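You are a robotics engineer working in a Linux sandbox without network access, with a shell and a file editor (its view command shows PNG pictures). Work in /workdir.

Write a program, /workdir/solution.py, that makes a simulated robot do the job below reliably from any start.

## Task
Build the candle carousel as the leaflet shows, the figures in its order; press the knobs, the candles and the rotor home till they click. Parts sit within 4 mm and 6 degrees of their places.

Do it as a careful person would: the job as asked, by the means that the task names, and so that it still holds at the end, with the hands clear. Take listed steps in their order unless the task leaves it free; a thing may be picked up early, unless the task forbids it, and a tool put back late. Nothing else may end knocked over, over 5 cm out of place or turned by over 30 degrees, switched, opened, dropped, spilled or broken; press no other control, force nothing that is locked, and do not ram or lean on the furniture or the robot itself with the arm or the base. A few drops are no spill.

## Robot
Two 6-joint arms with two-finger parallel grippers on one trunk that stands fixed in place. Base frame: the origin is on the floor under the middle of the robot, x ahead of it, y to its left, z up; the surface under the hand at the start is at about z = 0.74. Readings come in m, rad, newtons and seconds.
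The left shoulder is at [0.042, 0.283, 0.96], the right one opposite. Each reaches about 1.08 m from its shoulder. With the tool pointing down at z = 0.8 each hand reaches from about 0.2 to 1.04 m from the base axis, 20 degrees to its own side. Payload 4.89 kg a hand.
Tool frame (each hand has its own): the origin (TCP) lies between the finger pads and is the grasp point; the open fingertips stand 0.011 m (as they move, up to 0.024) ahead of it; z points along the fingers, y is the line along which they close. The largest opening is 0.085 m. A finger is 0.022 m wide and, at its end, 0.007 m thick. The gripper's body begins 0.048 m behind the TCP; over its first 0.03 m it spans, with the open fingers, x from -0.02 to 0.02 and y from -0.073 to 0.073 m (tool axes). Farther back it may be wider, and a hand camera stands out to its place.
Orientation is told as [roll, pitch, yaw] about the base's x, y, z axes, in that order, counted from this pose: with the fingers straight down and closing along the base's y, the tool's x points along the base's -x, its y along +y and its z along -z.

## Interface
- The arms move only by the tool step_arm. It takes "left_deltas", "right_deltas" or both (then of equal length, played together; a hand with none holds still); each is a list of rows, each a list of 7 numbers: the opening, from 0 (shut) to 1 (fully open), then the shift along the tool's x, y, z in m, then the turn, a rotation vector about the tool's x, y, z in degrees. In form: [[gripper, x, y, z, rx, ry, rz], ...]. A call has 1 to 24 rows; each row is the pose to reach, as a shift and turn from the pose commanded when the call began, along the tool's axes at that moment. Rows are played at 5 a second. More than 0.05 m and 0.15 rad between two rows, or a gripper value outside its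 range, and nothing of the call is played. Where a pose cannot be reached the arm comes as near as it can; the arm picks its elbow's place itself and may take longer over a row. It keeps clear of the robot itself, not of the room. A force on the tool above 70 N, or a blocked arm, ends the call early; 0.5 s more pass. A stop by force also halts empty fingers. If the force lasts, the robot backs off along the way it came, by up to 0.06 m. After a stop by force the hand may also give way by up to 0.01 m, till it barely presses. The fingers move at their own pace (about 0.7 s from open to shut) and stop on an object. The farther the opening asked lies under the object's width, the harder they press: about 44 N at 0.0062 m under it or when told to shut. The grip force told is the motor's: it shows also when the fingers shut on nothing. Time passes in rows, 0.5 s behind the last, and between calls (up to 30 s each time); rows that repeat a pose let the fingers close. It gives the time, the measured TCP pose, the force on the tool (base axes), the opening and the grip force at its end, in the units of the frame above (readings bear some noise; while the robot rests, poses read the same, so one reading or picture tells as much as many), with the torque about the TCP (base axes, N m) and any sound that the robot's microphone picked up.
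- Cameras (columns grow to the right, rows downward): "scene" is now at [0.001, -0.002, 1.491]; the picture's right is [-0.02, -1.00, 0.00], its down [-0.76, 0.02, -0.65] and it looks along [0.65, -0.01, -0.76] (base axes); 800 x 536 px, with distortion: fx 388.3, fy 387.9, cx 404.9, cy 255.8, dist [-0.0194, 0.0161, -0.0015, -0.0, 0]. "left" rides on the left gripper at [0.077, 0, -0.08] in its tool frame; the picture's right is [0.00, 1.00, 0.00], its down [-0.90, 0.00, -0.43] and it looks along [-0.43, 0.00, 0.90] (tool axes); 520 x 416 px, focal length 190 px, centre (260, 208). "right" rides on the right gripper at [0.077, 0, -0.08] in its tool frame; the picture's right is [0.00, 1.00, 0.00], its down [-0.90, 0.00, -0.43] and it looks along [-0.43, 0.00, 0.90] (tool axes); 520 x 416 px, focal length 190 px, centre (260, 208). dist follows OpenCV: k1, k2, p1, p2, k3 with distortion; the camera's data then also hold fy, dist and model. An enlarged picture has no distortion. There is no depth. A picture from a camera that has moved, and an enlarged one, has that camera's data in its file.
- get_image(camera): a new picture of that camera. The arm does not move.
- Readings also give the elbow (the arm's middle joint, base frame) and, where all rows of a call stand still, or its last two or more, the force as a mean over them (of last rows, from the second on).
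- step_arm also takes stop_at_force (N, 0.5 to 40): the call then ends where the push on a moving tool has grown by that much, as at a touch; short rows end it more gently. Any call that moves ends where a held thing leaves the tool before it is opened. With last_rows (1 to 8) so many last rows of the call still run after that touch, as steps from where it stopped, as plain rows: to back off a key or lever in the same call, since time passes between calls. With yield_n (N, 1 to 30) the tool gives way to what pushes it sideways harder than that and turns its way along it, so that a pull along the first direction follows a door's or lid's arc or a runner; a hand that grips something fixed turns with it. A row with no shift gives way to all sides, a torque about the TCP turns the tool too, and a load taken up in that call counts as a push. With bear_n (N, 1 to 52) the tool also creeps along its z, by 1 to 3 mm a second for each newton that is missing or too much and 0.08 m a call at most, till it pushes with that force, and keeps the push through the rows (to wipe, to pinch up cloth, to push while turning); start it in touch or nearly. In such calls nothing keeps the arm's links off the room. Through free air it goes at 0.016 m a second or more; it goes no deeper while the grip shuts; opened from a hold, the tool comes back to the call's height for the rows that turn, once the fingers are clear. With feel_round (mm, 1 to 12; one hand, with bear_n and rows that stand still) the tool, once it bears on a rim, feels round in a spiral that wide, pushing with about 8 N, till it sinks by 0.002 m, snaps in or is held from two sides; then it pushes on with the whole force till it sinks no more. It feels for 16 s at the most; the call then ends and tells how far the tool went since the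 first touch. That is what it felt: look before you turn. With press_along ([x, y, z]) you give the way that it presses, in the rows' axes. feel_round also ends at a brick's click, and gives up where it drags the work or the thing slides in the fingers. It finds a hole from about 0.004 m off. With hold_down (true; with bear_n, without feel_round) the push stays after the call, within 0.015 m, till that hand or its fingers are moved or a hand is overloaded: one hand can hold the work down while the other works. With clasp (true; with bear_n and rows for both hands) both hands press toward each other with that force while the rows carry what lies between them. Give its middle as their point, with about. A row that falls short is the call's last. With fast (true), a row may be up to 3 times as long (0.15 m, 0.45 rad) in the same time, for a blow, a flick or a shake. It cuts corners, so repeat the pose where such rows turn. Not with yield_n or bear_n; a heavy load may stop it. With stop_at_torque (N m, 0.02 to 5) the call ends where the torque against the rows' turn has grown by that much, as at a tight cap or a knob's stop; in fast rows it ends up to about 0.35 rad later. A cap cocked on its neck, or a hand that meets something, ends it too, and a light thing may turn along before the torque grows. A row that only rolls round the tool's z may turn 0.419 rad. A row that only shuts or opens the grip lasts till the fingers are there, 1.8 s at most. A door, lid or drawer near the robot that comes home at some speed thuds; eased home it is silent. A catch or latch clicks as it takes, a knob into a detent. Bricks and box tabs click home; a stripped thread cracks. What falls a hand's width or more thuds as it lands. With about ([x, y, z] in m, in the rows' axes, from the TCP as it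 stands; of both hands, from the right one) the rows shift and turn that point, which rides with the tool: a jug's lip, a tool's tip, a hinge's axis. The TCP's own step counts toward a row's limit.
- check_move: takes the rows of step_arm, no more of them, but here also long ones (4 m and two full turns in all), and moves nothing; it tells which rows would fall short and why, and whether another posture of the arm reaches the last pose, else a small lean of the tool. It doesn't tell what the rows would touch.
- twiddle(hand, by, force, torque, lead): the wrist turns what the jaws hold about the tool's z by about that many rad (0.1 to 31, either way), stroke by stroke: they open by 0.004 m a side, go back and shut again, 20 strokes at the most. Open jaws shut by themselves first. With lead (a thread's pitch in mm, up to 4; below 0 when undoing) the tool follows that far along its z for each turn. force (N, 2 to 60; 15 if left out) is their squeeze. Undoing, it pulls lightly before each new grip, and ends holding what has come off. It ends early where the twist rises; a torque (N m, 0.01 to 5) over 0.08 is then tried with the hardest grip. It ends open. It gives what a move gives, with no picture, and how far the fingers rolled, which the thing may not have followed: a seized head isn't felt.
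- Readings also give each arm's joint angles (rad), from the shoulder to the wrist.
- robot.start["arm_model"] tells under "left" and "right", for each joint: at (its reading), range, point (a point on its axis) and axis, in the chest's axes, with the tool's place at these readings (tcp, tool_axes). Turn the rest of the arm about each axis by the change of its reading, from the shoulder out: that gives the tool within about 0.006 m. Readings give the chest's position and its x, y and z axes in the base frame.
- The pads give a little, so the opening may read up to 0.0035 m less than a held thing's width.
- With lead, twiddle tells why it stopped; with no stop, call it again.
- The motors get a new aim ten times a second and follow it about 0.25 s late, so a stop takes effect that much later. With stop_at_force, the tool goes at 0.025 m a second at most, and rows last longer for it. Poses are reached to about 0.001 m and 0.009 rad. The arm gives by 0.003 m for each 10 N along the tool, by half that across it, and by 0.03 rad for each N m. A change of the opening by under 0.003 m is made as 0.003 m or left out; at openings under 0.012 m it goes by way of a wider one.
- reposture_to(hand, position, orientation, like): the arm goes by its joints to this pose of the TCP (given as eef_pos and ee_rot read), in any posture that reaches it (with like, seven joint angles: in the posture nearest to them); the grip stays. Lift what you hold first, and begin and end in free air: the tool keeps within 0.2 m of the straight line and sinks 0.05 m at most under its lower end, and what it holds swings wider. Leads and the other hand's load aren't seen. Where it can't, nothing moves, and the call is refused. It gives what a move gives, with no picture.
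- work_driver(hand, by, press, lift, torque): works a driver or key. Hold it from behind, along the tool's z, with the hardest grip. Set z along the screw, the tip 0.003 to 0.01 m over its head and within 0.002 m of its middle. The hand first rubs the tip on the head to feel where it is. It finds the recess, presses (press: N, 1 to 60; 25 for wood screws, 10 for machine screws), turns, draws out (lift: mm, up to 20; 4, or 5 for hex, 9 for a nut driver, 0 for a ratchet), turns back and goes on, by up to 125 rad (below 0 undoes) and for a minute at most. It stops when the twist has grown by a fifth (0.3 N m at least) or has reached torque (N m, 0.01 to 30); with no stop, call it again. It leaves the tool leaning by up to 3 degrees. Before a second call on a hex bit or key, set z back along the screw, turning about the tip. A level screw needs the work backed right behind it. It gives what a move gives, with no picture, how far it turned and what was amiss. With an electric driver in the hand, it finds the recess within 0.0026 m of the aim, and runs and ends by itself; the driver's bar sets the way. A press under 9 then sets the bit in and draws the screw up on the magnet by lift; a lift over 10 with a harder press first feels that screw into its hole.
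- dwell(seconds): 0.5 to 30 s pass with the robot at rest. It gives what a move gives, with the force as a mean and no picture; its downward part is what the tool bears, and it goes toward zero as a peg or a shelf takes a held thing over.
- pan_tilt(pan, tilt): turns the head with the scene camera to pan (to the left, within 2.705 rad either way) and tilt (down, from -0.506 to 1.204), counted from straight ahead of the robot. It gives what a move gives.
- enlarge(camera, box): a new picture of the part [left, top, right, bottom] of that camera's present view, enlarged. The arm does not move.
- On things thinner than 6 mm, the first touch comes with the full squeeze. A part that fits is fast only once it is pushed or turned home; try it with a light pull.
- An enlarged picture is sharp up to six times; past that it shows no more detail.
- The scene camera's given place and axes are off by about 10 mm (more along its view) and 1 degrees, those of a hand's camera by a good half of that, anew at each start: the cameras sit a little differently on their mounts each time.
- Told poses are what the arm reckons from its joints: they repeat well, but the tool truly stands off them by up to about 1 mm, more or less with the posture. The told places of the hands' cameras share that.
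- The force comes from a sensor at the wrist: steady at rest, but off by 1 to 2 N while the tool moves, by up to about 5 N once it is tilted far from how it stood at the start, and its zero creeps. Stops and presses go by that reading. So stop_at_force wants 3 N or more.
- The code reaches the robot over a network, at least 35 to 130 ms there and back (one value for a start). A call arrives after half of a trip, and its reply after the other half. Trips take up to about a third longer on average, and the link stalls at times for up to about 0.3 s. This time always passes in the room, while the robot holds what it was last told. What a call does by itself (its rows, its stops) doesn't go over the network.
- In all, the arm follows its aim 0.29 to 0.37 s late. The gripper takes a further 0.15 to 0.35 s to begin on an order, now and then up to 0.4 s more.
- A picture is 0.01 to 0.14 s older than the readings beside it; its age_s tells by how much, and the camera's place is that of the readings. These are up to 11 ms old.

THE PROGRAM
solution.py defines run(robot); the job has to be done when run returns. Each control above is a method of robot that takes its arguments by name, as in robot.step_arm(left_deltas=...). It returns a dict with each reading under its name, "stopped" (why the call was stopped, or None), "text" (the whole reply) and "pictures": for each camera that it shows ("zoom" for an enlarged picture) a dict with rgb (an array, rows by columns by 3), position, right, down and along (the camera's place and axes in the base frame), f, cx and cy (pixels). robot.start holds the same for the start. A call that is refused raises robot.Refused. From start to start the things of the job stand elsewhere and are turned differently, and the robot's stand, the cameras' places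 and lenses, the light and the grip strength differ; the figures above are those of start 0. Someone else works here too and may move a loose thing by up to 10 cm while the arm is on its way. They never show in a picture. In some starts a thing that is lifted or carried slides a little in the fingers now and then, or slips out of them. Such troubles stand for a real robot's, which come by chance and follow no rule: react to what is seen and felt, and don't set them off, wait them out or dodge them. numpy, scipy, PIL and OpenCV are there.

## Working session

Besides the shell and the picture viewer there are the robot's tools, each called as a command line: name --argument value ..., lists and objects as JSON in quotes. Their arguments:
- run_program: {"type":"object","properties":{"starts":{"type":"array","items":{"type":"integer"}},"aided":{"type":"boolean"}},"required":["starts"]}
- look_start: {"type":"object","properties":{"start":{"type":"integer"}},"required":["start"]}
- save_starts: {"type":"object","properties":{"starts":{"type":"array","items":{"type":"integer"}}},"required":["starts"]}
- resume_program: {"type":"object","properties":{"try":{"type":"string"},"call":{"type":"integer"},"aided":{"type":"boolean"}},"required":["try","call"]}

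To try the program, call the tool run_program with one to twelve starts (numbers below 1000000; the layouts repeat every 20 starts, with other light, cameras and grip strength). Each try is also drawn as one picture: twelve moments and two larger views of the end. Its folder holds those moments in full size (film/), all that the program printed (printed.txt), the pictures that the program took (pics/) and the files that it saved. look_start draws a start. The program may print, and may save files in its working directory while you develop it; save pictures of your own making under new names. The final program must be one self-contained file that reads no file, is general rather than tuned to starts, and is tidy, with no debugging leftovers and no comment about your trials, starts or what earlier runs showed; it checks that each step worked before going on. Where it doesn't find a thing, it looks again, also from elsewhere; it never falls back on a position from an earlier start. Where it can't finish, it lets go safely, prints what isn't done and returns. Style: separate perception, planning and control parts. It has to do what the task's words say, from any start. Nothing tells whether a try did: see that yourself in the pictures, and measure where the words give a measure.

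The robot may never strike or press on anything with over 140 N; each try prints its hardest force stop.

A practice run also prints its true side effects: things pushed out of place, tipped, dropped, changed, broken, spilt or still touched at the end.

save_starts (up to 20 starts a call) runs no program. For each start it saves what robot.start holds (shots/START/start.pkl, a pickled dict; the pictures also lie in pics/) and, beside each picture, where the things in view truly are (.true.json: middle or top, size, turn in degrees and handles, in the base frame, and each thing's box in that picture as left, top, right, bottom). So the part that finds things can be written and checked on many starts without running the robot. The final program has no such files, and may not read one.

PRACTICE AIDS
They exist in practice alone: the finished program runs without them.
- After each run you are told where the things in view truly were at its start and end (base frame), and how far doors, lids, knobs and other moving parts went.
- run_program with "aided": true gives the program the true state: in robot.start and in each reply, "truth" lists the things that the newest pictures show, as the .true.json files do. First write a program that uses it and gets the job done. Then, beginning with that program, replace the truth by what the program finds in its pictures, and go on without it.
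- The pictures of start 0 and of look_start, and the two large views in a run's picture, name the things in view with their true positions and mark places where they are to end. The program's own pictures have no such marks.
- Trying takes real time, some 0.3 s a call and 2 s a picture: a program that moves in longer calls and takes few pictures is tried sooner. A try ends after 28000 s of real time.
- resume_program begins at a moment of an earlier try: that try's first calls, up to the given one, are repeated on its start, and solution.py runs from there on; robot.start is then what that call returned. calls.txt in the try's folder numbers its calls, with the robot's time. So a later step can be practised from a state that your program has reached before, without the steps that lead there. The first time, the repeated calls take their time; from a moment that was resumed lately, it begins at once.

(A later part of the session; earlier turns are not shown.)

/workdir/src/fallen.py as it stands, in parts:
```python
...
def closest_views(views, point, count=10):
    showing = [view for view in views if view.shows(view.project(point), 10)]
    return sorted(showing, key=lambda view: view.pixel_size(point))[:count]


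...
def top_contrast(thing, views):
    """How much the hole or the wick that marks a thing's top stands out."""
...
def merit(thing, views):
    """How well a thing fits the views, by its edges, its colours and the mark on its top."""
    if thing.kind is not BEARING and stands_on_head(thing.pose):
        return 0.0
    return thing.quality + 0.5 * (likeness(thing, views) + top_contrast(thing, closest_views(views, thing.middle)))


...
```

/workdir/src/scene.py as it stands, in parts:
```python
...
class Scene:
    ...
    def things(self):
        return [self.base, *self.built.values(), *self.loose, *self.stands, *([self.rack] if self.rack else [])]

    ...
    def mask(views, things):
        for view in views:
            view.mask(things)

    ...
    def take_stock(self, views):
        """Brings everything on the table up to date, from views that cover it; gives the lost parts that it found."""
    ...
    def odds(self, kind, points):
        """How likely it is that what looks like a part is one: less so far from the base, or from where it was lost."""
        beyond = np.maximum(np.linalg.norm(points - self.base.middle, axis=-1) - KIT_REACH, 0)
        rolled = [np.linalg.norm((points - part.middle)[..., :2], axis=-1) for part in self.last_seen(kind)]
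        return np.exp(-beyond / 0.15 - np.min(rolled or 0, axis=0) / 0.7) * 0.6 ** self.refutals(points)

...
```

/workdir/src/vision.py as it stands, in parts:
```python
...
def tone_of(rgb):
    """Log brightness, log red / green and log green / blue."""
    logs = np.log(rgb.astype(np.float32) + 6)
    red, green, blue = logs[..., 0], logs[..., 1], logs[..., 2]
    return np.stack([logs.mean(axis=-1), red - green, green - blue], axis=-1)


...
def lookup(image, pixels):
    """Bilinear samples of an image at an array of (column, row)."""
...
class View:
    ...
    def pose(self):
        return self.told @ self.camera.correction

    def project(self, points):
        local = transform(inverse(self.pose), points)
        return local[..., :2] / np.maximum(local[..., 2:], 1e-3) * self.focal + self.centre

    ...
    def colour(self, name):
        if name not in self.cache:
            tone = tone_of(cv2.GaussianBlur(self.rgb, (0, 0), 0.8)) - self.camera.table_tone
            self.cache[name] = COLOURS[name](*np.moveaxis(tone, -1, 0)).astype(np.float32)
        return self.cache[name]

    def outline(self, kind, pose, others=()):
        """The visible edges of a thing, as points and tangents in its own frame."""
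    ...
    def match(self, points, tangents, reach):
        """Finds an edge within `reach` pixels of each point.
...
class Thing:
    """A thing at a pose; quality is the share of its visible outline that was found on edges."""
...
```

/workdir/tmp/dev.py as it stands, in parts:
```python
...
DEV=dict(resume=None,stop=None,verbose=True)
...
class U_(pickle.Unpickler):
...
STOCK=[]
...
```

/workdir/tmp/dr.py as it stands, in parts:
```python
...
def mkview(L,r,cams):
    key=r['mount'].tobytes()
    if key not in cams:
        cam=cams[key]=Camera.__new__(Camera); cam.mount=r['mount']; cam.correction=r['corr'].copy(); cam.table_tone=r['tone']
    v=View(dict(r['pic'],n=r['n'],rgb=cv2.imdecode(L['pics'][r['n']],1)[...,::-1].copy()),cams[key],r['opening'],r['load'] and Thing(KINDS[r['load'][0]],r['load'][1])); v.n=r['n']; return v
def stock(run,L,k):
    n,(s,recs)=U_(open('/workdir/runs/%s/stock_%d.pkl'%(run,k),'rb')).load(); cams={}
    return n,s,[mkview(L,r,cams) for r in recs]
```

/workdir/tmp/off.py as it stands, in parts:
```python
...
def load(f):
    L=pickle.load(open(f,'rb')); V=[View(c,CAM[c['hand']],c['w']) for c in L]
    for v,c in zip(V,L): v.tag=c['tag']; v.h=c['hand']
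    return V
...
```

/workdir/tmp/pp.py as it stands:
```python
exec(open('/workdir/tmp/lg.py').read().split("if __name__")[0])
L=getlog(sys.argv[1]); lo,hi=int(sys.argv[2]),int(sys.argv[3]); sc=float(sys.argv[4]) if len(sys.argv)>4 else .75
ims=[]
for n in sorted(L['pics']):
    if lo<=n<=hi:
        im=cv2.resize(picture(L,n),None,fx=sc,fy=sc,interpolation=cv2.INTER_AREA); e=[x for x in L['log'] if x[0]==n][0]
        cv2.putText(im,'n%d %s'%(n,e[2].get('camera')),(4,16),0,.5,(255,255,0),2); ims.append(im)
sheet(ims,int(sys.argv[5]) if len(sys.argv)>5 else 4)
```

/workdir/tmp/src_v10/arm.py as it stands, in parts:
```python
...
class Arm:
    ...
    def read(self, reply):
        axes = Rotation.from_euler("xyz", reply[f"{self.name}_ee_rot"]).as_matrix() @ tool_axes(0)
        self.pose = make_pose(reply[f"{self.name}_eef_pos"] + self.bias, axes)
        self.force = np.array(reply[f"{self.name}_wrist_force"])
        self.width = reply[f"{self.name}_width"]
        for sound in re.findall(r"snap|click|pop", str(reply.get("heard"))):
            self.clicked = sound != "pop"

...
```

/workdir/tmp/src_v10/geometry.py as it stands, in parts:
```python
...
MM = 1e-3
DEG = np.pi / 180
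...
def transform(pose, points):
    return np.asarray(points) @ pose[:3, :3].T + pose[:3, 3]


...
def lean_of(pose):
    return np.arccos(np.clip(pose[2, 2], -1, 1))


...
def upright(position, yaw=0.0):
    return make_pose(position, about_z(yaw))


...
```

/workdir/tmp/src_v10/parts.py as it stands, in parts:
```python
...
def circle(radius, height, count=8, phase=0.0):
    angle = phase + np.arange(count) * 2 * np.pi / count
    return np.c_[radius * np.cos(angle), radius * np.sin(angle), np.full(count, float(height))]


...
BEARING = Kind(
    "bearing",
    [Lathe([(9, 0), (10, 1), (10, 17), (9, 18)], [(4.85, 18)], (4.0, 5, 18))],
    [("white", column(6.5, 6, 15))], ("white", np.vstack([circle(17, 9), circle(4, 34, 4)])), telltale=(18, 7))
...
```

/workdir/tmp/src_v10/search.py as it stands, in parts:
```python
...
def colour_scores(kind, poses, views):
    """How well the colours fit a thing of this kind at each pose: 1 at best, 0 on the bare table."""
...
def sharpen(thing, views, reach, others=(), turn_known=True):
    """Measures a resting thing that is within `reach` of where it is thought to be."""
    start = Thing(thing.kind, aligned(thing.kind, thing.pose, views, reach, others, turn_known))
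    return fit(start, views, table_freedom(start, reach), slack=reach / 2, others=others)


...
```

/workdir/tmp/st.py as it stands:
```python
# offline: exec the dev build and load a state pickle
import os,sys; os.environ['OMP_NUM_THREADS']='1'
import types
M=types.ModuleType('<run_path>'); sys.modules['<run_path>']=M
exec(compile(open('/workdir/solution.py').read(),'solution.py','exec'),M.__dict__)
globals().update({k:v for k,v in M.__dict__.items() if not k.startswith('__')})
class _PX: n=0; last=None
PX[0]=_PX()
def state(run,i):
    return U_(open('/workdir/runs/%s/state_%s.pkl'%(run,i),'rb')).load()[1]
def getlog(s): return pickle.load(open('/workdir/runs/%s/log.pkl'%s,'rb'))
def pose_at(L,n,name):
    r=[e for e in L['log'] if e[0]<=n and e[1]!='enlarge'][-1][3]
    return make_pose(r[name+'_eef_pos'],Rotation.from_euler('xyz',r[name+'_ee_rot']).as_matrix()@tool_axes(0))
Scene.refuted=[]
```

```bash
cd /workdir; head -40 runs/042_start66/full.txt | cut -c1-200; grep -c Trouble runs/042_start66/full.txt; grep Trouble runs/042_start66/full.txt | sort | uniq -c; python tmp/pp.py 042_start66 1 60 .5 6
```

```text
[45]   cal 5 q0.95 [ 1.5  4.9 -0.5 -0.  -0.  -0. ] [ 4.7 -4.6 12.   0.2  0.7  0.1]
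[57]   cal 4 q0.97 [-0.5  2.  -0.8  0.   0.  -0. ] [ 5.8 -2.  -4.9 -0.4  0.3 -0.1]
[57] STEP 0 bearing 
[57]  plan bearing left pick 105/-0/0 place 106/-0/0 cost 0.4 
[62]   fit#2 sharpen bearing q0.26 [ 0.5 -0.3  1.2  0.   0.   0. ]
[62]   fit#3 measure_resting bearing q0.34 [ 0.2 -0.3  0.4  0.  -0.   0. ]
Trouble: the bearing is not where it was.
[82]   fit#4 sharpen base q0.87 [-0.1 -0.   0.1  0.  -0.   0. ]
[117]   fit#5 measure_freely fir q0.60 [ 3.2 -1.3 -1.  -1.8 -5.1  4.2]
[117]   fit#6 measure_freely fir q0.60 [ 1.2  0.   2.7 -0.3 -2.9 -0.4]
[117]   fit#7 measure_freely fir q0.58 [ 1.2 -0.4  0.7  0.4 -2.3  0.6]
[117]   fit#8 measure_freely fir q0.59 [ 1.3 -0.   0.9  0.4 -2.6  2.5]
[117]   fit#9 measure_freely fir q0.49 [ 3.  -0.4  1.1 -0.2 -4.6  2.3]
[117]   fit#10 measure_freely fir q0.65 [ 0.5  0.6 -4.1 -0.5  1.3 -0.1]
[117]   fit#11 measure_freely fir q0.38 [-0.2 -0.4  1.6  0.8  0.2  1.6]
[117]   fit#12 measure_freely fir q0.34 [-1.6 -0.6  0.2 -2.  -0.6 -2.8]
[117]   fit#13 measure_freely fir q0.38 [-1.2 -0.2 -1.4 -2.5 -3.1  2.9]
[117]   fit#14 measure_freely fir q0.44 [-0.7  1.5 -2.5  1.8  1.6 -0.2]
[117]   fit#15 measure_freely bearing q0.58 [ -0.9   0.9  -0.2  -2.2   0.2 -15.3]
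[117]   fit#16 measure_freely bearing q0.68 [ 0.7 -1.2  1.2 -5.  -4.9 -4. ]
[117]   fit#17 measure_freely bearing q0.61 [-0.8  0.6  0.   2.9  1.   0.6]
[117]   fit#18 measure_freely bearing q0.70 [ 0.3  0.8 -1.   3.5 -1.9 -4.1]
[117]   fit#19 measure_freely bearing q0.69 [-0.1 -0.7  0.  -5.8  0.6 -2.6]
[117]   fit#20 measure_freely bearing q0.66 [ 0.3 -0.1  0.   1.2  0.6  0.4]
[117]   fit#21 measure_freely bearing q0.66 [ 0.6 -0.4  0.2  0.  -1.   5.6]
[117]   fit#22 measure_freely bearing q0.66 [-0.7 -0.3  0.9  1.5 -1.2  1.7]
[117]   fit#23 measure_freely bearing q0.60 [-1.7 -0.2  0.   5.3 -1.4  7.6]
[117]   fit#24 measure_freely bearing q0.65 [ 0.3  0.4 -0.   0.7  0.8  1.3]
[117]   fit#25 measure_freely bearing q0.65 [-0.1  0.   0.   0.1 -0.5  0.9]
[117]   fit#26 measure_freely bearing q0.66 [-0.5  0.3  0.1  0.4  2.   0.5]
[117]   fit#27 measure_freely bearing q0.67 [-0.3 -0.2 -0.6  2.3 -5.   2.6]
[117]   fit#28 measure_freely bearing q0.65 [-0.3  0.7  0.8  2.7  4.9 -6.6]
[117]   fit#29 measure_freely bearing q0.68 [ 1.   0.5  0.9 -3.8 -3.2  3.5]
[117]   fit#30 measure_freely bearing q0.69 [ 0.2  0.3  0.4 -1.1  0.4  2.8]
[117]   fit#31 measure_freely bearing q0.52 [-0.9  0.1  1.7 -2.7 -4.3 -1.6]
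[117]   fit#32 measure_freely bearing q0.72 [ 0.3 -0.3  1.3  0.5 -1.5 -1.4]
[117]   fit#33 measure_freely bearing q0.63 [ 0.2 -1.5 -0.2  1.7  1.5 -5.1]
[117]   fit#34 measure_freely bearing q0.64 [-0.6 -0.1 -2.2 -8.6  0.9  4.2]
[117]   fit#35 measure_freely bearing q0.67 [ 0.4  0.  -1.  -1.3  2.9 -2.9]
[124]   fit#36 measure_freely fir q0.88 [-0.3  0.   1.4 -0.1 -0.   0.1]
10
     10 Trouble: the bearing is not where it was.
```

View /workdir/tmp/a.png

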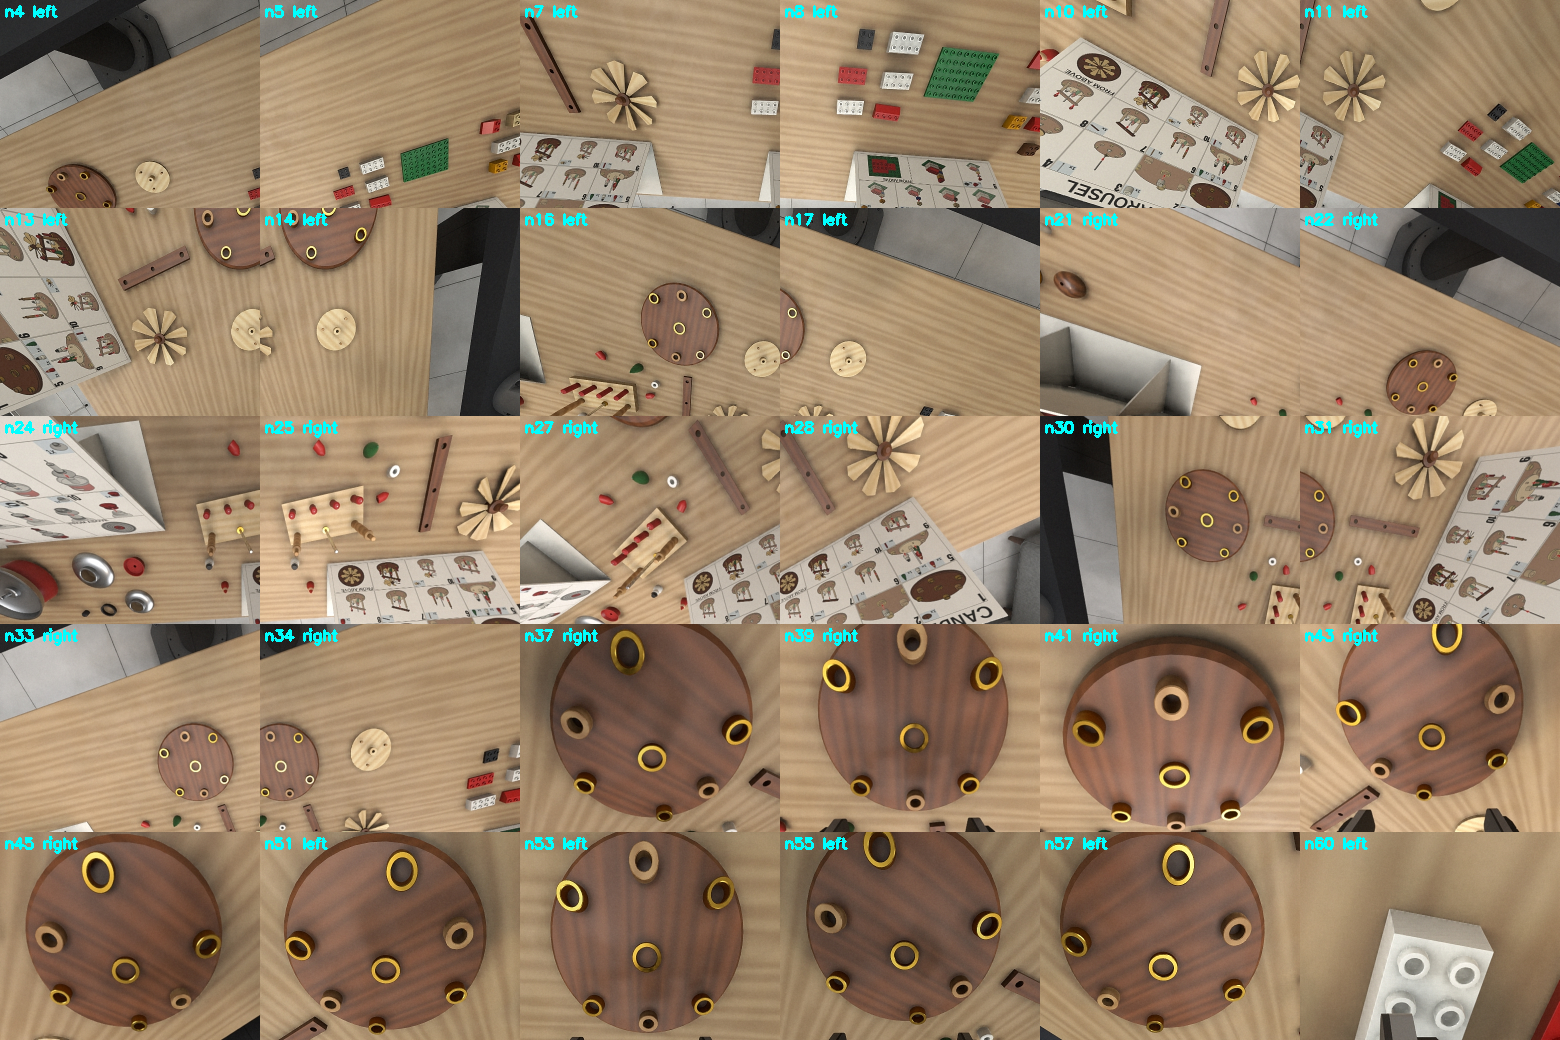

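```bash
cd /workdir; grep "CONFIRM\| plan \|measure_resting" runs/042_start66/full.txt | cut -c1-200 | head -40; cat > tmp/d5.py <<'E'
exec(open('/workdir/tmp/dr.py').read())
DEV['verbose']=False
M.STOCK.append(1); os.chdir('/tmp')
run='042_start66'; L=getlog(run)
def show(t,views): return t and '%s %s lean %.0f q%.2f col %.2f merit %.2f top %.2f'%(t.kind.name,(t.middle*1000).round(),lean_of(t.pose)/DEG,t.quality,colour_scores(t.kind,t.pose[None],views)[0],merit(t,views),top_contrast(t,closest_views(views,t.middle)))
lk=M.likeliest
def lk2(things,views,least,odds):
    if things and things[0].kind is BEARING:
        for t in things: print('   ',show(t,views),'odds %.2f'%odds(t.middle))
    return lk(things,views,least,odds)
M.likeliest=lk2
n,s,views=stock(run,L,1); s.take_stock(views)
s.mask(views,[t for t in s.things if t.kind is not BEARING])
t=sharpen(Thing(BEARING,upright((.674,-.152,s.floor))),views,6*MM); print('true',show(t,views))
for v in closest_views(views,t.middle):
    tone=tone_of(cv2.GaussianBlur(v.rgb,(0,0),.8))-v.camera.table_tone; P=transform(t.pose,BEARING.marks[0][1]*MM); Q=transform(t.pose,BEARING.margins[1]*MM)
    print(v.n,np.round(np.median(lookup(tone,v.project(P)),0),2).tolist(),lookup(v.colour('white'),v.project(P)).round(1),lookup(v.masked,v.project(P)).sum(),lookup(v.colour('white'),v.project(Q)).round(1))
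E
python tmp/d5.py
```

```text
[57]  plan bearing left pick 105/-0/0 place 106/-0/0 cost 0.4 
[62]   fit#3 measure_resting bearing q0.34 [ 0.2 -0.3  0.4  0.  -0.   0. ]
[124]   CONFIRM fir 3 [ 637. -204.  767.] lean 0 q0.55 -> [([636.0, -205.0, 766.0], 0, 0.89)]
[132]   CONFIRM bearing 3 [753. 459. 751.] lean 0 q0.66 -> []
[132]  plan bearing left pick -87/-47/0 place -86/45/-0 cost 1.0 
[136]   fit#68 measure_resting bearing q0.31 [-0.2 -0.1 -0.1  0.1  0.   2.2]
[197]   CONFIRM fir 3 [ 639. -205.  759.] lean 0 q0.59 -> [([636.0, -205.0, 766.0], 0, 0.87)]
[205]   CONFIRM bearing 3 [756. 460. 747.] lean 10 q0.65 -> []
[205]  plan bearing left pick 93/31/0 place 95/-60/0 cost 1.4 
[210]   fit#139 measure_resting bearing q0.19 [ 0.1  0.   0.4  1.2 -0.5 -0.5]
[273]   CONFIRM fir 3 [ 637. -205.  766.] lean 0 q0.57 -> [([636.0, -205.0, 766.0], 0, 0.91)]
[281]   CONFIRM bearing 3 [754. 457. 753.] lean 19 q0.67 -> []
[281]  plan bearing left pick -87/-46/0 place -87/45/-0 cost 3.0 
[285]   fit#206 measure_resting bearing q0.00 [0. 0. 0. 0. 0. 0.]
[346]   CONFIRM fir 3 [ 637. -206.  765.] lean 0 q0.59 -> [([636.0, -205.0, 766.0], 0, 0.91)]
[354]   CONFIRM bearing 3 [742. 456. 755.] lean 38 q0.63 -> []
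[354]  plan bearing left pick 94/21/0 place 16/-70/-0 cost 1.8 
[359]   fit#275 measure_resting bearing q0.24 [-0.2 -0.2 -0.  -0.7 -0.2  0.7]
[422]   CONFIRM crossbar 3 [715. -54. 743.] lean 0 q0.73 -> [([715.0, -54.0, 745.0], 0, 0.89)]
[430]   CONFIRM fir 3 [ 636. -203.  766.] lean 0 q0.55 -> [([636.0, -205.0, 766.0], 0, 0.93)]
[438]   CONFIRM bearing 3 [743. 458. 752.] lean 88 q0.72 -> []
[438]  plan bearing left pick 93/32/0 place 91/-60/0 cost 3.2 
[443]   fit#355 measure_resting bearing q0.17 [-0.2  0.   0.2  0.9 -0.2  0.8]
[506]   CONFIRM fir 3 [ 636. -204.  767.] lean 0 q0.53 -> [([636.0, -205.0, 766.0], 0, 0.9)]
[514]   CONFIRM bearing 3 [752. 457. 755.] lean 24 q0.68 -> []
[514]  plan bearing left pick 169/-13/13 place -157/45/0 cost 0.9 
[519]   fit#421 measure_resting bearing q0.20 [ 0.3  0.1  0.4 -0.1 -0.7  0.1]
[581]   CONFIRM fir 3 [ 637. -204.  764.] lean 0 q0.56 -> [([636.0, -205.0, 766.0], 0, 0.9)]
[589]   CONFIRM bearing 3 [742. 455. 756.] lean 31 q0.64 -> []
[589]  plan bearing left pick -87/-51/-0 place -88/45/-0 cost 6.0 
[593]   fit#493 measure_resting bearing q0.26 [-0.3  0.2 -0.3  0.4 -0.2  0.3]
[658]   CONFIRM rotor 3 [758.  95. 760.] lean 0 q0.81 -> [([759.0, 94.0, 760.0], 0, 0.95)]
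[667]   CONFIRM fir 3 [ 636. -205.  765.] lean 0 q0.54 -> [([636.0, -205.0, 766.0], 0, 0.86)]
[675]   CONFIRM bearing 3 [752. 458. 755.] lean 98 q0.77 -> []
[675]  plan bearing left pick 93/30/0 place 93/-60/0 cost 5.2 
[680]   fit#569 measure_resting bearing q0.18 [-0.1  0.   0.2  0.7 -0.2  0.4]
[741]   CONFIRM fir 3 [ 636. -203.  765.] lean 0 q0.51 -> [([636.0, -205.0, 766.0], 0, 0.93)]
[749]   CONFIRM bearing 3 [741. 457. 759.] lean 93 q0.73 -> []
[749]  plan bearing left pick 94/49/8 place 86/-45/0 cost 3.3 
[754]   fit#635 measure_resting bearing q0.26 [ 0.  -0.1  0.1  0.  -0.   0. ]
    bearing [ 670. -154.  746.] lean 0 q0.69 col 0.33 merit 1.29 top 0.98 odds 1.00
    bearing [ 263. -567.  749.] lean 0 q0.33 col 0.34 merit 0.41 top 0.06 odds 1.00
    bearing [753. 407. 748.] lean 0 q0.71 col 0.38 merit 1.01 top 0.32 odds 0.87
true bearing [ 670. -154.  746.] lean 0 q0.69 col 0.33 merit 1.29 top 0.98
25 [0.5099999904632568, -0.17000000178813934, -0.2199999988079071] [1. 1. 1. 1. 1. 1. 1. 1. 1. 1. 1. 1.] 0 [0. 0. 0. 0. 0. 0. 0. 0. 1. 0. 1. 1.]
27 [-0.20000000298023224, -0.09000000357627869, -0.12999999523162842] [0.  0.  0.  1.  1.  1.  0.3 0.2 0.4 1.  1.  1. ] 0 [0. 0. 0. 0. 0. 1. 1. 0. 1. 1. 1. 1.]
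30 [0.4300000071525574, -0.14000000059604645, -0.20999999344348907] [1. 1. 1. 1. 1. 1. 1. 1. 1. 1. 1. 1.] 0 [0. 0. 0. 0. 0. 0. 0. 0. 1. 1. 1. 1.]
31 [0.44999998807907104, -0.14000000059604645, -0.20999999344348907] [1. 1. 1. 1. 1. 1. 1. 1. 1. 1. 1. 1.] 0 [0. 0. 0. 0. 0. 0. 0. 0. 1. 1. 1. 1.]
16 [-0.27000001072883606, -0.10000000149011612, -0.12999999523162842] [1.  0.3 0.  0.  0.4 1.  1.  0.9 0.2 0.3 1.  1. ] 0 [0.8 0.  0.  0.  0.  0.  0.  1.  0.9 1.  1.  1. ]
33 [-0.11999999731779099, -0.07999999821186066, -0.12999999523162842] [1.  0.1 0.  0.  0.2 1.  1.  0.9 0.4 0.3 1.  1. ] 0 [0.9 0.  0.  0.  0.  0.  0.  1.  1.  1.  1.  1. ]
34 [-0.2199999988079071, -0.07000000029802322, -0.10999999940395355] [1.  0.  0.  0.  0.2 1.  1.  0.7 0.1 0.2 1.  1. ] 0 [0.5 0.  0.  0.  0.  0.  0.  1.  1.  1.  0.7 1. ]
```

```bash
cd /workdir; grep -h CONFIRM runs/*/full.txt | grep -v -- "-> \[\]" | sed -E 's/.*CONFIRM (\w+) ([0-9]).*-> .*\], ([0-9]+), ([0-9.]+)\)\]/\4 \1 v\2 lean\3/' | sort -n | head -30 | tr '\n' ';'; cat > tmp/d6.py <<'E'
exec(open('/workdir/tmp/dr.py').read())
DEV['verbose']=False
M.STOCK.append(1); os.chdir('/tmp')
run='042_start66'; L=getlog(run)
def show(t,views): return t and '%s %s lean %.0f q%.2f col %.2f merit %.2f top %.2f'%(t.kind.name,(t.middle*1000).round(),lean_of(t.pose)/DEG,t.quality,colour_scores(t.kind,t.pose[None],views)[0],merit(t,views),top_contrast(t,closest_views(views,t.middle)))
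ims=[]
for c in (132,205,281):
    n,(s,part,recs)=U_(open('/workdir/runs/%s/confirm_%d.pkl'%(run,c),'rb')).load(); cams={}
    cv=[mkview(L,r,cams) for r in recs]
    t=s.loose[0]; print(show(t,cv),[len(v.outline(t.kind,t.pose)[0]) for v in cv])
    for v in cv:
        im=v.rgb[...,::-1].copy(); P,T=v.outline(t.kind,t.pose)
        for p in v.project(transform(t.pose,P)): cv2.circle(im,tuple(np.round(p).astype(int)),1,(0,255,0),-1)
        ims.append(cv2.resize(im,None,fx=.5,fy=.5))
cv2.imwrite('/workdir/tmp/a.png',np.vstack([np.hstack(ims[i:i+3]) for i in (0,3,6)]))
E
python tmp/d6.py
```

```text
0.57 knob v3 lean94;0.58 knob v3 lean93;0.59 snowman v3 lean0;0.61 spindle v3 lean95;0.62 spindle v3 lean96;0.63 spindle v3 lean10;0.65 snowman v3 lean0;0.66 fir v4 lean0;0.66 fir v4 lean0;0.66 snowman v3 lean0;0.66 spindle v3 lean98;0.67 spindle v2 lean99;0.68 candle v4 lean90;0.69 snowman v3 lean0;0.69 snowman v3 lean0;0.69 spindle v2 lean93;0.7 spindle v3 lean94;0.71 gnome v3 lean32;0.71 spindle v1 lean94;0.72 snowman v3 lean0;0.72 snowman v4 lean0;0.72 spindle v2 lean92;0.72 turntable v4 lean32;0.72 turntable v4 lean32;0.74 fir v3 lean0;0.74 spindle v2 lean93;0.74 spindle v3 lean91;0.75 spindle v3 lean85;0.75 spindle v3 lean92;0.76 spindle v2 lean92;bearing [752. 487. 813.] lean 92 q0.75 col 0.72 merit 1.35 top 0.65 [0, 22, 113]
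bearing [753. 489. 813.] lean 91 q0.83 col 0.59 merit 1.28 top 0.41 [0, 50, 100]
bearing [753. 487. 814.] lean 91 q0.70 col 0.61 merit 1.21 top 0.61 [0, 27, 132]
```

View /workdir/tmp/a.png

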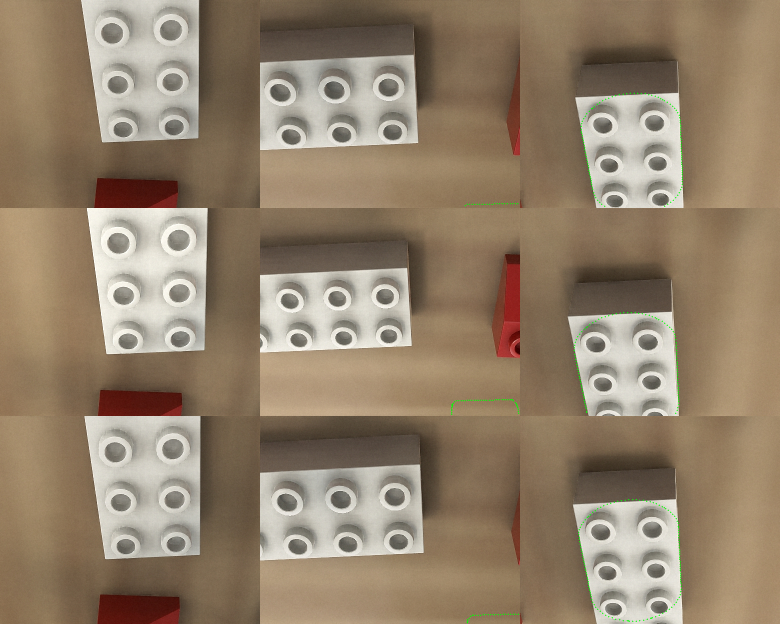

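```bash
cd /workdir; for k in 57 69; do echo "== $k"; grep "CONFIRM\|FORCED\|Trouble\| plan \|UNDO\|NOT HOME\| ! \|WANTED" runs/042_start$k/full.txt | cut -c1-170 | grep -v "heard: snap" | awk '/crossbar/{f=1} f' | head -52; done
```

```text
== 57
[469]  plan crossbar right pick -70/-0/0 place -90/0/0 cost 0.5 
[516]  plan knob right pick 158/-20/0 place 15/70/-0 cost 1.0 
[556]  plan knob right pick -35/-10/0 place -15/80/-1 cost 0.8 
[560]  plan knob right pick -34/-10/0 place -15/80/-1 cost 0.8 
[571]   FORCED SLIP knob [705. -80. 960.]
Trouble: the knob slipped out of the fingers.
[624]  recovered; loose: WANTED ['knob']
Trouble: no knob was found.
[683]   CONFIRM knob 3 [736. 456. 746.] lean 90 q0.61 -> []
[683]  plan knob left pick -98/8/8 place 2/80/-0 cost 0.8 
Trouble: the knob is not where it was.
[750]   CONFIRM knob 3 [733. 458. 746.] lean 71 q0.72 -> []
[750]  plan knob left pick 87/20/-7 place 8/80/-0 cost 0.8 
Trouble: the knob is not where it was.
[816]   CONFIRM knob 3 [732. 457. 747.] lean 90 q0.73 -> []
[816]  plan knob left pick 95/10/7 place -4/70/-0 cost 0.9 
Trouble: the knob is not where it was.
[884]   CONFIRM knob 3 [734. 458. 744.] lean 67 q0.68 -> []
[884]  plan knob left pick 83/0/-13 place 2/60/-0 cost 1.0 
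Trouble: the knob is not where it was.
[952]   CONFIRM knob 3 [739. 458. 742.] lean 98 q0.71 -> [([739.0, 458.0, 743.0], 94, 0.57)]
[952]  plan knob left pick -90/-30/0 place -92/0/-4 cost 3.1 STAGING
[956]  plan knob left pick -79/-30/0 place -62/0/-4 cost 2.7 STAGING
Trouble: the knob is not where it was.
[1024]   CONFIRM knob 3 [731. 458. 743.] lean 91 q0.70 -> []
[1024]  plan knob left pick 91/-14/-0 place 7/80/-0 cost 0.9 
Trouble: the knob is not where it was.
[1091]   CONFIRM knob 2 [913. 607. 828.] lean 15 q0.90 -> []
Trouble: there is no way to get at the knob.
[1148]   CONFIRM knob 3 [730. 501. 746.] lean 90 q0.59 -> [([732.0, 504.0, 743.0], 93, 0.58)]
[1148]  plan knob left pick 91/-15/0 place 89/0/-3 cost 3.1 STAGING
Trouble: the knob is not where it was.
== 69
[573]  plan crossbar right pick -85/-0/0 place -94/-0/-0 cost 0.7 
Trouble: the crossbar slid in the fingers.
[639]  plan knob right pick 155/-10/0 place 11/80/1 cost 1.1 
[650]   ! heard: thud
[650]   FORCED SLIP knob [629.  73. 937.]
Trouble: the knob slipped out of the fingers.
[712]   CONFIRM knob 3 [610.  58. 770.] lean 0 q0.85 -> [([610.0, 57.0, 770.0], 0, 0.92)]
[712]  plan knob left pick -39/-20/0 place -49/70/-0 cost 1.0 
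[723]   ! heard: thud
[723]   FORCED SLIP knob [624. -22. 927.]
Trouble: the knob slipped out of the fingers.
[788]   CONFIRM knob 4 [541. -50. 749.] lean 92 q0.89 -> [([541.0, -49.0, 749.0], 90, 0.91)]
[788]  plan knob right pick -69/-20/0 place 15/70/-0 cost 1.0 
Trouble: there is no way to get at the knob.
Trouble: there is no way to get at the knob.
Trouble: there is no way to get at the knob.
Trouble: there is no way to get at the knob.
Trouble: there is no way to get at the knob.
Trouble: there is no way to get at the knob.
Trouble: there is no way to get at the knob.
Trouble: there is no way to get at the knob.
Trouble: there is no way to get at the knob.
Trouble: there is no way to get at the knob.
```

```bash
cd /workdir; cat > tmp/d7.py <<'E'
import glob,re,pickle,numpy as np
for f in sorted(glob.glob('/workdir/runs/0*/full.txt')):
    L=open(f).read().splitlines(); last=None
    hits=[]
    for i,l in enumerate(L):
        if 'measure_gripped' in l: last=int(re.match(r'\[(\d+)',l)[1])
        if l.startswith('Trouble') and 'slipped out' in l and 'FORCED' not in L[i-1]:
            m=re.match(r'\[(\d+)',L[i-1]); hits.append((last,m and int(m[1]),l.split()[2],L[i-1][:70]))
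    if hits:
        try: log=pickle.load(open(f.replace('full.txt','log.pkl'),'rb'))['log']
        except Exception: log=None
        for a,b,k,l in hits:
            info=''
            if log and a and b:
                E=[e for e in log if e[1]!='enlarge']; ea=[e for e in E if e[0]<=a][-1]; eb=[e for e in E if e[0]<=b][-1]
                h='left' if 'left_deltas' in eb[2] else 'right'
                d=np.array(eb[3][h+'_eef_pos'])-ea[3][h+'_eef_pos']
                info='dt %.1f up %.0f across %.0f'%(eb[3]['t']-ea[3]['t'],d[2]*1000,np.hypot(*d[:2])*1000)
            print(f.split('/')[3],k,info,l[6:],flush=True)
E
python tmp/d7.py
```

```text
023_start25 crossbar dt 1.7 up 21 across 1   ! stopped in row 6 (right hand): the held thing left the tool;
023_start25 crossbar dt 3.9 up 61 across 0   ! stopped in row 8 (right hand): the held thing left the tool;
023_start25 crossbar dt 2.5 up 25 across 0   ! stopped in row 1 (right hand): the held thing left the tool;
023_start25 crossbar dt 3.8 up 60 across 1   ! stopped in row 7 (right hand): the held thing left the tool;
026_start27 turntable dt 3.9 up 128 across 61   ! stopped in row 7 (left hand): the held thing left the tool; 
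026_start27 candle dt 4.3 up 58 across 10   ! stopped in row 9 (right hand): the held thing left the tool;
029_start33 spindle dt 1.6 up 20 across 1   ! stopped in row 5 (right hand): the held thing left the tool;
030_start36 knob dt 5.9 up 128 across 140   ! heard: thud | stopped in row 15 (right hand): the held thing
031_start40 knob dt 10.7 up 200 across 351   ! heard: thud, thud | stopped in row 3 (right hand): the held 
031_start40 knob dt 6.4 up 199 across 328   ! heard: thud | stopped in row 19 (left hand): the held thing 
033_start44 snowman dt 3.6 up 205 across 0   ! heard: thud | stopped in row 7 (right hand): the held thing 
034_start67 spindle dt 3.9 up 74 across 11   ! stopped in row 5 (left hand): the held thing left the tool; 
041_start54 turntable dt 3.5 up 65 across 4   ! stopped in row 4 (right hand): the held thing left the tool;
041_start57 snowman dt 5.8 up 210 across 169   ! heard: thud | stopped in row 13 (right hand): the held thing
042_start68 spindle dt 6.5 up 94 across 255   ! heard: thud | stopped in row 17 (left hand): the held thing 
```

```bash
cd /workdir; for k in 63 68 70; do echo "== $k"; grep "CONFIRM\|FORCED\|Trouble\|STAGING\|UNDO\|NOT HOME\| ! \|WANTED" runs/042_start$k/full.txt | cut -c1-150 | grep -v "heard: snap" | uniq | head -44; done; python - <<'E'
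import cv2,numpy as np,glob
ims=[]
for k in (63,68,69):
    f=sorted(glob.glob('/workdir/runs/042_start%d/film/*'%k)); print(f[-3:])
E
```

```text
== 63
[106]   FORCED SLIP spindle [ 805. -199.  905.]
Trouble: the spindle slipped out of the fingers.
[163]   CONFIRM spindle 3 [ 805. -197.  822.] lean 0 q0.88 -> []
[163]  recovered; loose: WANTED ['spindle']
Trouble: no spindle was found.
[222]   CONFIRM spindle 3 [ 805. -197.  828.] lean 0 q0.90 -> [([805.0, -197.0, 834.0], 0, 0.93)]
Trouble: the snowman slid in the fingers.
[501]   ! heard: thud
[501]   FORCED SLIP post [708. 205. 887.]
Trouble: the post slipped out of the fingers.
[562]   CONFIRM rotor 3 [711. 313. 762.] lean 4 q0.86 -> [([711.0, 313.0, 762.0], 4, 0.92)]
[570]   CONFIRM post 3 [682. 300. 764.] lean 89 q0.77 -> [([682.0, 300.0, 764.0], 89, 0.85)]
[620]   FORCED SLIP post [673.  15. 886.]
Trouble: the post slipped out of the fingers.
[682]   CONFIRM post 3 [688.  34. 838.] lean 20 q0.84 -> [([688.0, 34.0, 838.0], 20, 0.8)]
Trouble: the fingers met something.
[894]   ! heard: thud
[894]   FORCED SLIP knob [560.  66. 888.]
Trouble: the knob slipped out of the fingers.
[959]   CONFIRM knob 3 [549.  40. 749.] lean 92 q0.89 -> [([549.0, 40.0, 749.0], 91, 0.96)]
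[1029]   FORCED SLIP knob [591.  48. 873.]
Trouble: the knob slipped out of the fingers.
[1094]   CONFIRM knob 4 [486. 171. 749.] lean 95 q0.94 -> [([486.0, 170.0, 749.0], 91, 0.91)]
[1306]   ! heard: thud
[1306]   FORCED SLIP rotor [ 648.  148. 1000.]
Trouble: the rotor slipped out of the fingers.
[1360]  recovered; loose: WANTED ['rotor']
Trouble: no rotor was found.
[1409]  recovered; loose: WANTED ['rotor']
Trouble: no rotor was found.
[1458]  recovered; loose: WANTED ['rotor']
Trouble: no rotor was found.
[1507]  recovered; loose: WANTED ['rotor']
Trouble: no rotor was found.
[1556]  recovered; loose: WANTED ['rotor']
Trouble: no rotor was found.
[1605]  recovered; loose: WANTED ['rotor']
Trouble: no rotor was found.
[1654]  recovered; loose: WANTED ['rotor']
Trouble: no rotor was found.
[1703]  recovered; loose: WANTED ['rotor']
Trouble: no rotor was found.
[1752]  recovered; loose: WANTED ['rotor']
Trouble: no rotor was found.
== 68
[74]   FORCED SLIP bearing [551. -79. 812.]
Trouble: the bearing slipped out of the fingers.
[135]   CONFIRM bearing 3 [515. -82. 767.] lean 89 q0.91 -> [([516.0, -83.0, 769.0], 90, 0.97)]
Trouble: the bearing slid in the fingers.
Trouble: the bearing is not home.
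[209]   ! heard: thud | stopped in row 17 (left hand): the held thing left the tool; the commanded pose is now the measured one
Trouble: the spindle slipped out of the fingers.
[268]   CONFIRM spindle 3 [ 565. -166.  761.] lean 95 q0.79 -> [([566.0, -166.0, 761.0], 94, 0.7)]
[276]   CONFIRM rotor 3 [ 602. -302.  761.] lean 0 q0.96 -> [([602.0, -302.0, 762.0], 0, 0.93)]
[288]   FORCED SLIP spindle [550. -70. 903.]
Trouble: the spindle slipped out of the fingers.
[349]   CONFIRM spindle 3 [ 550. -181.  759.] lean 98 q0.64 -> [([550.0, -181.0, 759.0], 98, 0.66)]
[357]   CONFIRM rotor 3 [ 608. -300.  761.] lean 0 q0.97 -> [([608.0, -299.0, 762.0], 0, 0.92)]
Trouble: the turntable slid in the fingers.
Trouble: the turntable does not go down.
[522]  plan gnome left pick 105/15/0 place 105/15/0 cost 2.8 STAGING
[536]   FORCED SLIP gnome [620. 140. 826.]
Trouble: the gnome slipped out of the fingers.
[601]   CONFIRM gnome 3 [621. 139. 765.] lean 0 q0.90 -> [([621.0, 140.0, 765.0], 0, 0.83)]
Trouble: the gnome is not home.
[695]   FORCED SLIP snowman [711. 178. 788.]
Trouble: the snowman slipped out of the fingers.
[759]   CONFIRM snowman 3 [712. 180. 763.] lean 0 q0.85 -> [([712.0, 181.0, 763.0], 0, 0.86)]
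Trouble: the snowman is not home.
[972]   ! heard: thud
[972]   FORCED SLIP crossbar [ 602.  -64. 1046.]
Trouble: the crossbar slipped out of the fingers.
Trouble: the spindle has keeled over.
[1080]  recovered; loose: WANTED ['crossbar']
Trouble: no crossbar was found.
[1132]  recovered; loose: WANTED ['crossbar']
Trouble: no crossbar was found.
[1184]  recovered; loose: WANTED ['crossbar']
Trouble: no crossbar was found.
[1236]  recovered; loose: WANTED ['crossbar']
Trouble: no crossbar was found.
[1288]  recovered; loose: WANTED ['crossbar']
Trouble: no crossbar was found.
[1340]  recovered; loose: WANTED ['crossbar']
Trouble: no crossbar was found.
[1392]  recovered; loose: WANTED ['crossbar']
Trouble: no crossbar was found.
[1442]  recovered; loose: WANTED ['crossbar']
Trouble: no crossbar was found.
== 70
[108]   ! heard: thud
[108]   FORCED SLIP spindle [692.  27. 903.]
Trouble: the spindle slipped out of the fingers.
[168]   CONFIRM spindle 3 [599.  25. 761.] lean 94 q0.65 -> [([598.0, 23.0, 760.0], 95, 0.61)]
[260]   ! heard: thud
[260]   FORCED SLIP gnome [631.  54. 987.]
Trouble: the gnome slipped out of the fingers.
[346]   CONFIRM gnome 4 [493. -41. 764.] lean 0 q0.53 -> []
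[357]   CONFIRM knob 4 [527. -49. 750.] lean 99 q0.82 -> [([527.0, -50.0, 749.0], 111, 0.84)]
[357]  plan gnome right pick 31/-11/0 place 30/-10/0 cost 2.9 STAGING
[384]   CONFIRM gnome 3 [421.  61. 749.] lean 100 q1.00 -> [([422.0, 59.0, 749.0], 101, 0.84)]
Trouble: the gnome is not where it was.
[455]   CONFIRM gnome 3 [408.  50. 766.] lean 0 q0.44 -> []
[455]  plan gnome left pick -148/41/-0 place -76/-60/0 cost 2.6 STAGING
[598]   ! heard: thud
[598]   FORCED SLIP fir [ 487. -126.  908.]
Trouble: the fir slipped out of the fingers.
[661]   CONFIRM fir 4 [ 389. -135.  749.] lean 101 q0.89 -> [([390.0, -134.0, 749.0], 100, 0.92)]
[661]  plan fir right pick -133/-10/0 place -120/-11/0 cost 1.8 STAGING
[689]   CONFIRM fir 4 [ 500. -200.  750.] lean 101 q1.00 -> [([500.0, -200.0, 749.0], 100, 0.94)]
[759]   ! heard: thud
[759]   FORCED SLIP post [ 736. -129.  964.]
Trouble: the post slipped out of the fingers.
[818]   CONFIRM post 3 [ 789. -106.  757.] lean 98 q0.78 -> [([789.0, -106.0, 756.0], 99, 0.86)]
[866]   FORCED SLIP post [ 798. -184.  845.]
Trouble: the post slipped out of the fingers.
[924]   CONFIRM post 3 [ 798. -184.  820.] lean 0 q0.73 -> [([799.0, -183.0, 820.0], 0, 0.85)]
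Trouble: the knob slid in the fingers.
[1068]   FORCED SLIP knob [ 605. -171.  808.]
Trouble: the knob slipped out of the fingers.
[1131]   CONFIRM knob 3 [ 588. -155.  749.] lean 96 q0.88 -> [([587.0, -156.0, 749.0], 91, 0.89)]
[1286]   FORCED SLIP candle [ 765. -283.  803.]
Trouble: the candle slipped out of the fingers.
[1348]   CONFIRM candle 3 [ 765. -283.  778.] lean 0 q0.89 -> [([765.0, -283.0, 779.0], 0, 0.8)]
['/workdir/runs/042_start63/film/09_2328s.png', '/workdir/runs/042_start63/film/10_2738s.png', '/workdir/runs/042_start63/film/11_3191s.png']
['/workdir/runs/042_start68/film/09_1913s.png', '/workdir/runs/042_start68/film/10_2355s.png', '/workdir/runs/042_start68/film/11_2783s.png']
['/workdir/runs/042_start69/film/09_1494s.png', '/workdir/runs/042_start69/film/10_1846s.png', '/workdir/runs/042_start69/film/11_2266s.png']
```

```bash
cd /workdir; python tmp/pp.py 042_start63 1306 1326 .6 9; cp tmp/a.png tmp/b1.png; python tmp/pp.py 042_start68 1080 1100 .6 9; cp tmp/a.png tmp/b2.png; python tmp/pp.py 042_start69 865 885 .6 9; python - <<'E'
import cv2,numpy as np
ims=[cv2.imread('/workdir/tmp/%s.png'%n) for n in ('b1','b2','a')]
out=[]
for im in ims:
    w=312; tiles=[im[:250,i*w:(i+1)*w] for i in range(im.shape[1]//w)]; tiles=[t for t in tiles if t.mean()>5][-5:]
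    while len(tiles)<5: tiles.append(np.zeros_like(tiles[0]))
    out.append(np.hstack(tiles))
cv2.imwrite('/workdir/tmp/a.png',np.vstack(out))
E
```

```text
(no output)
```

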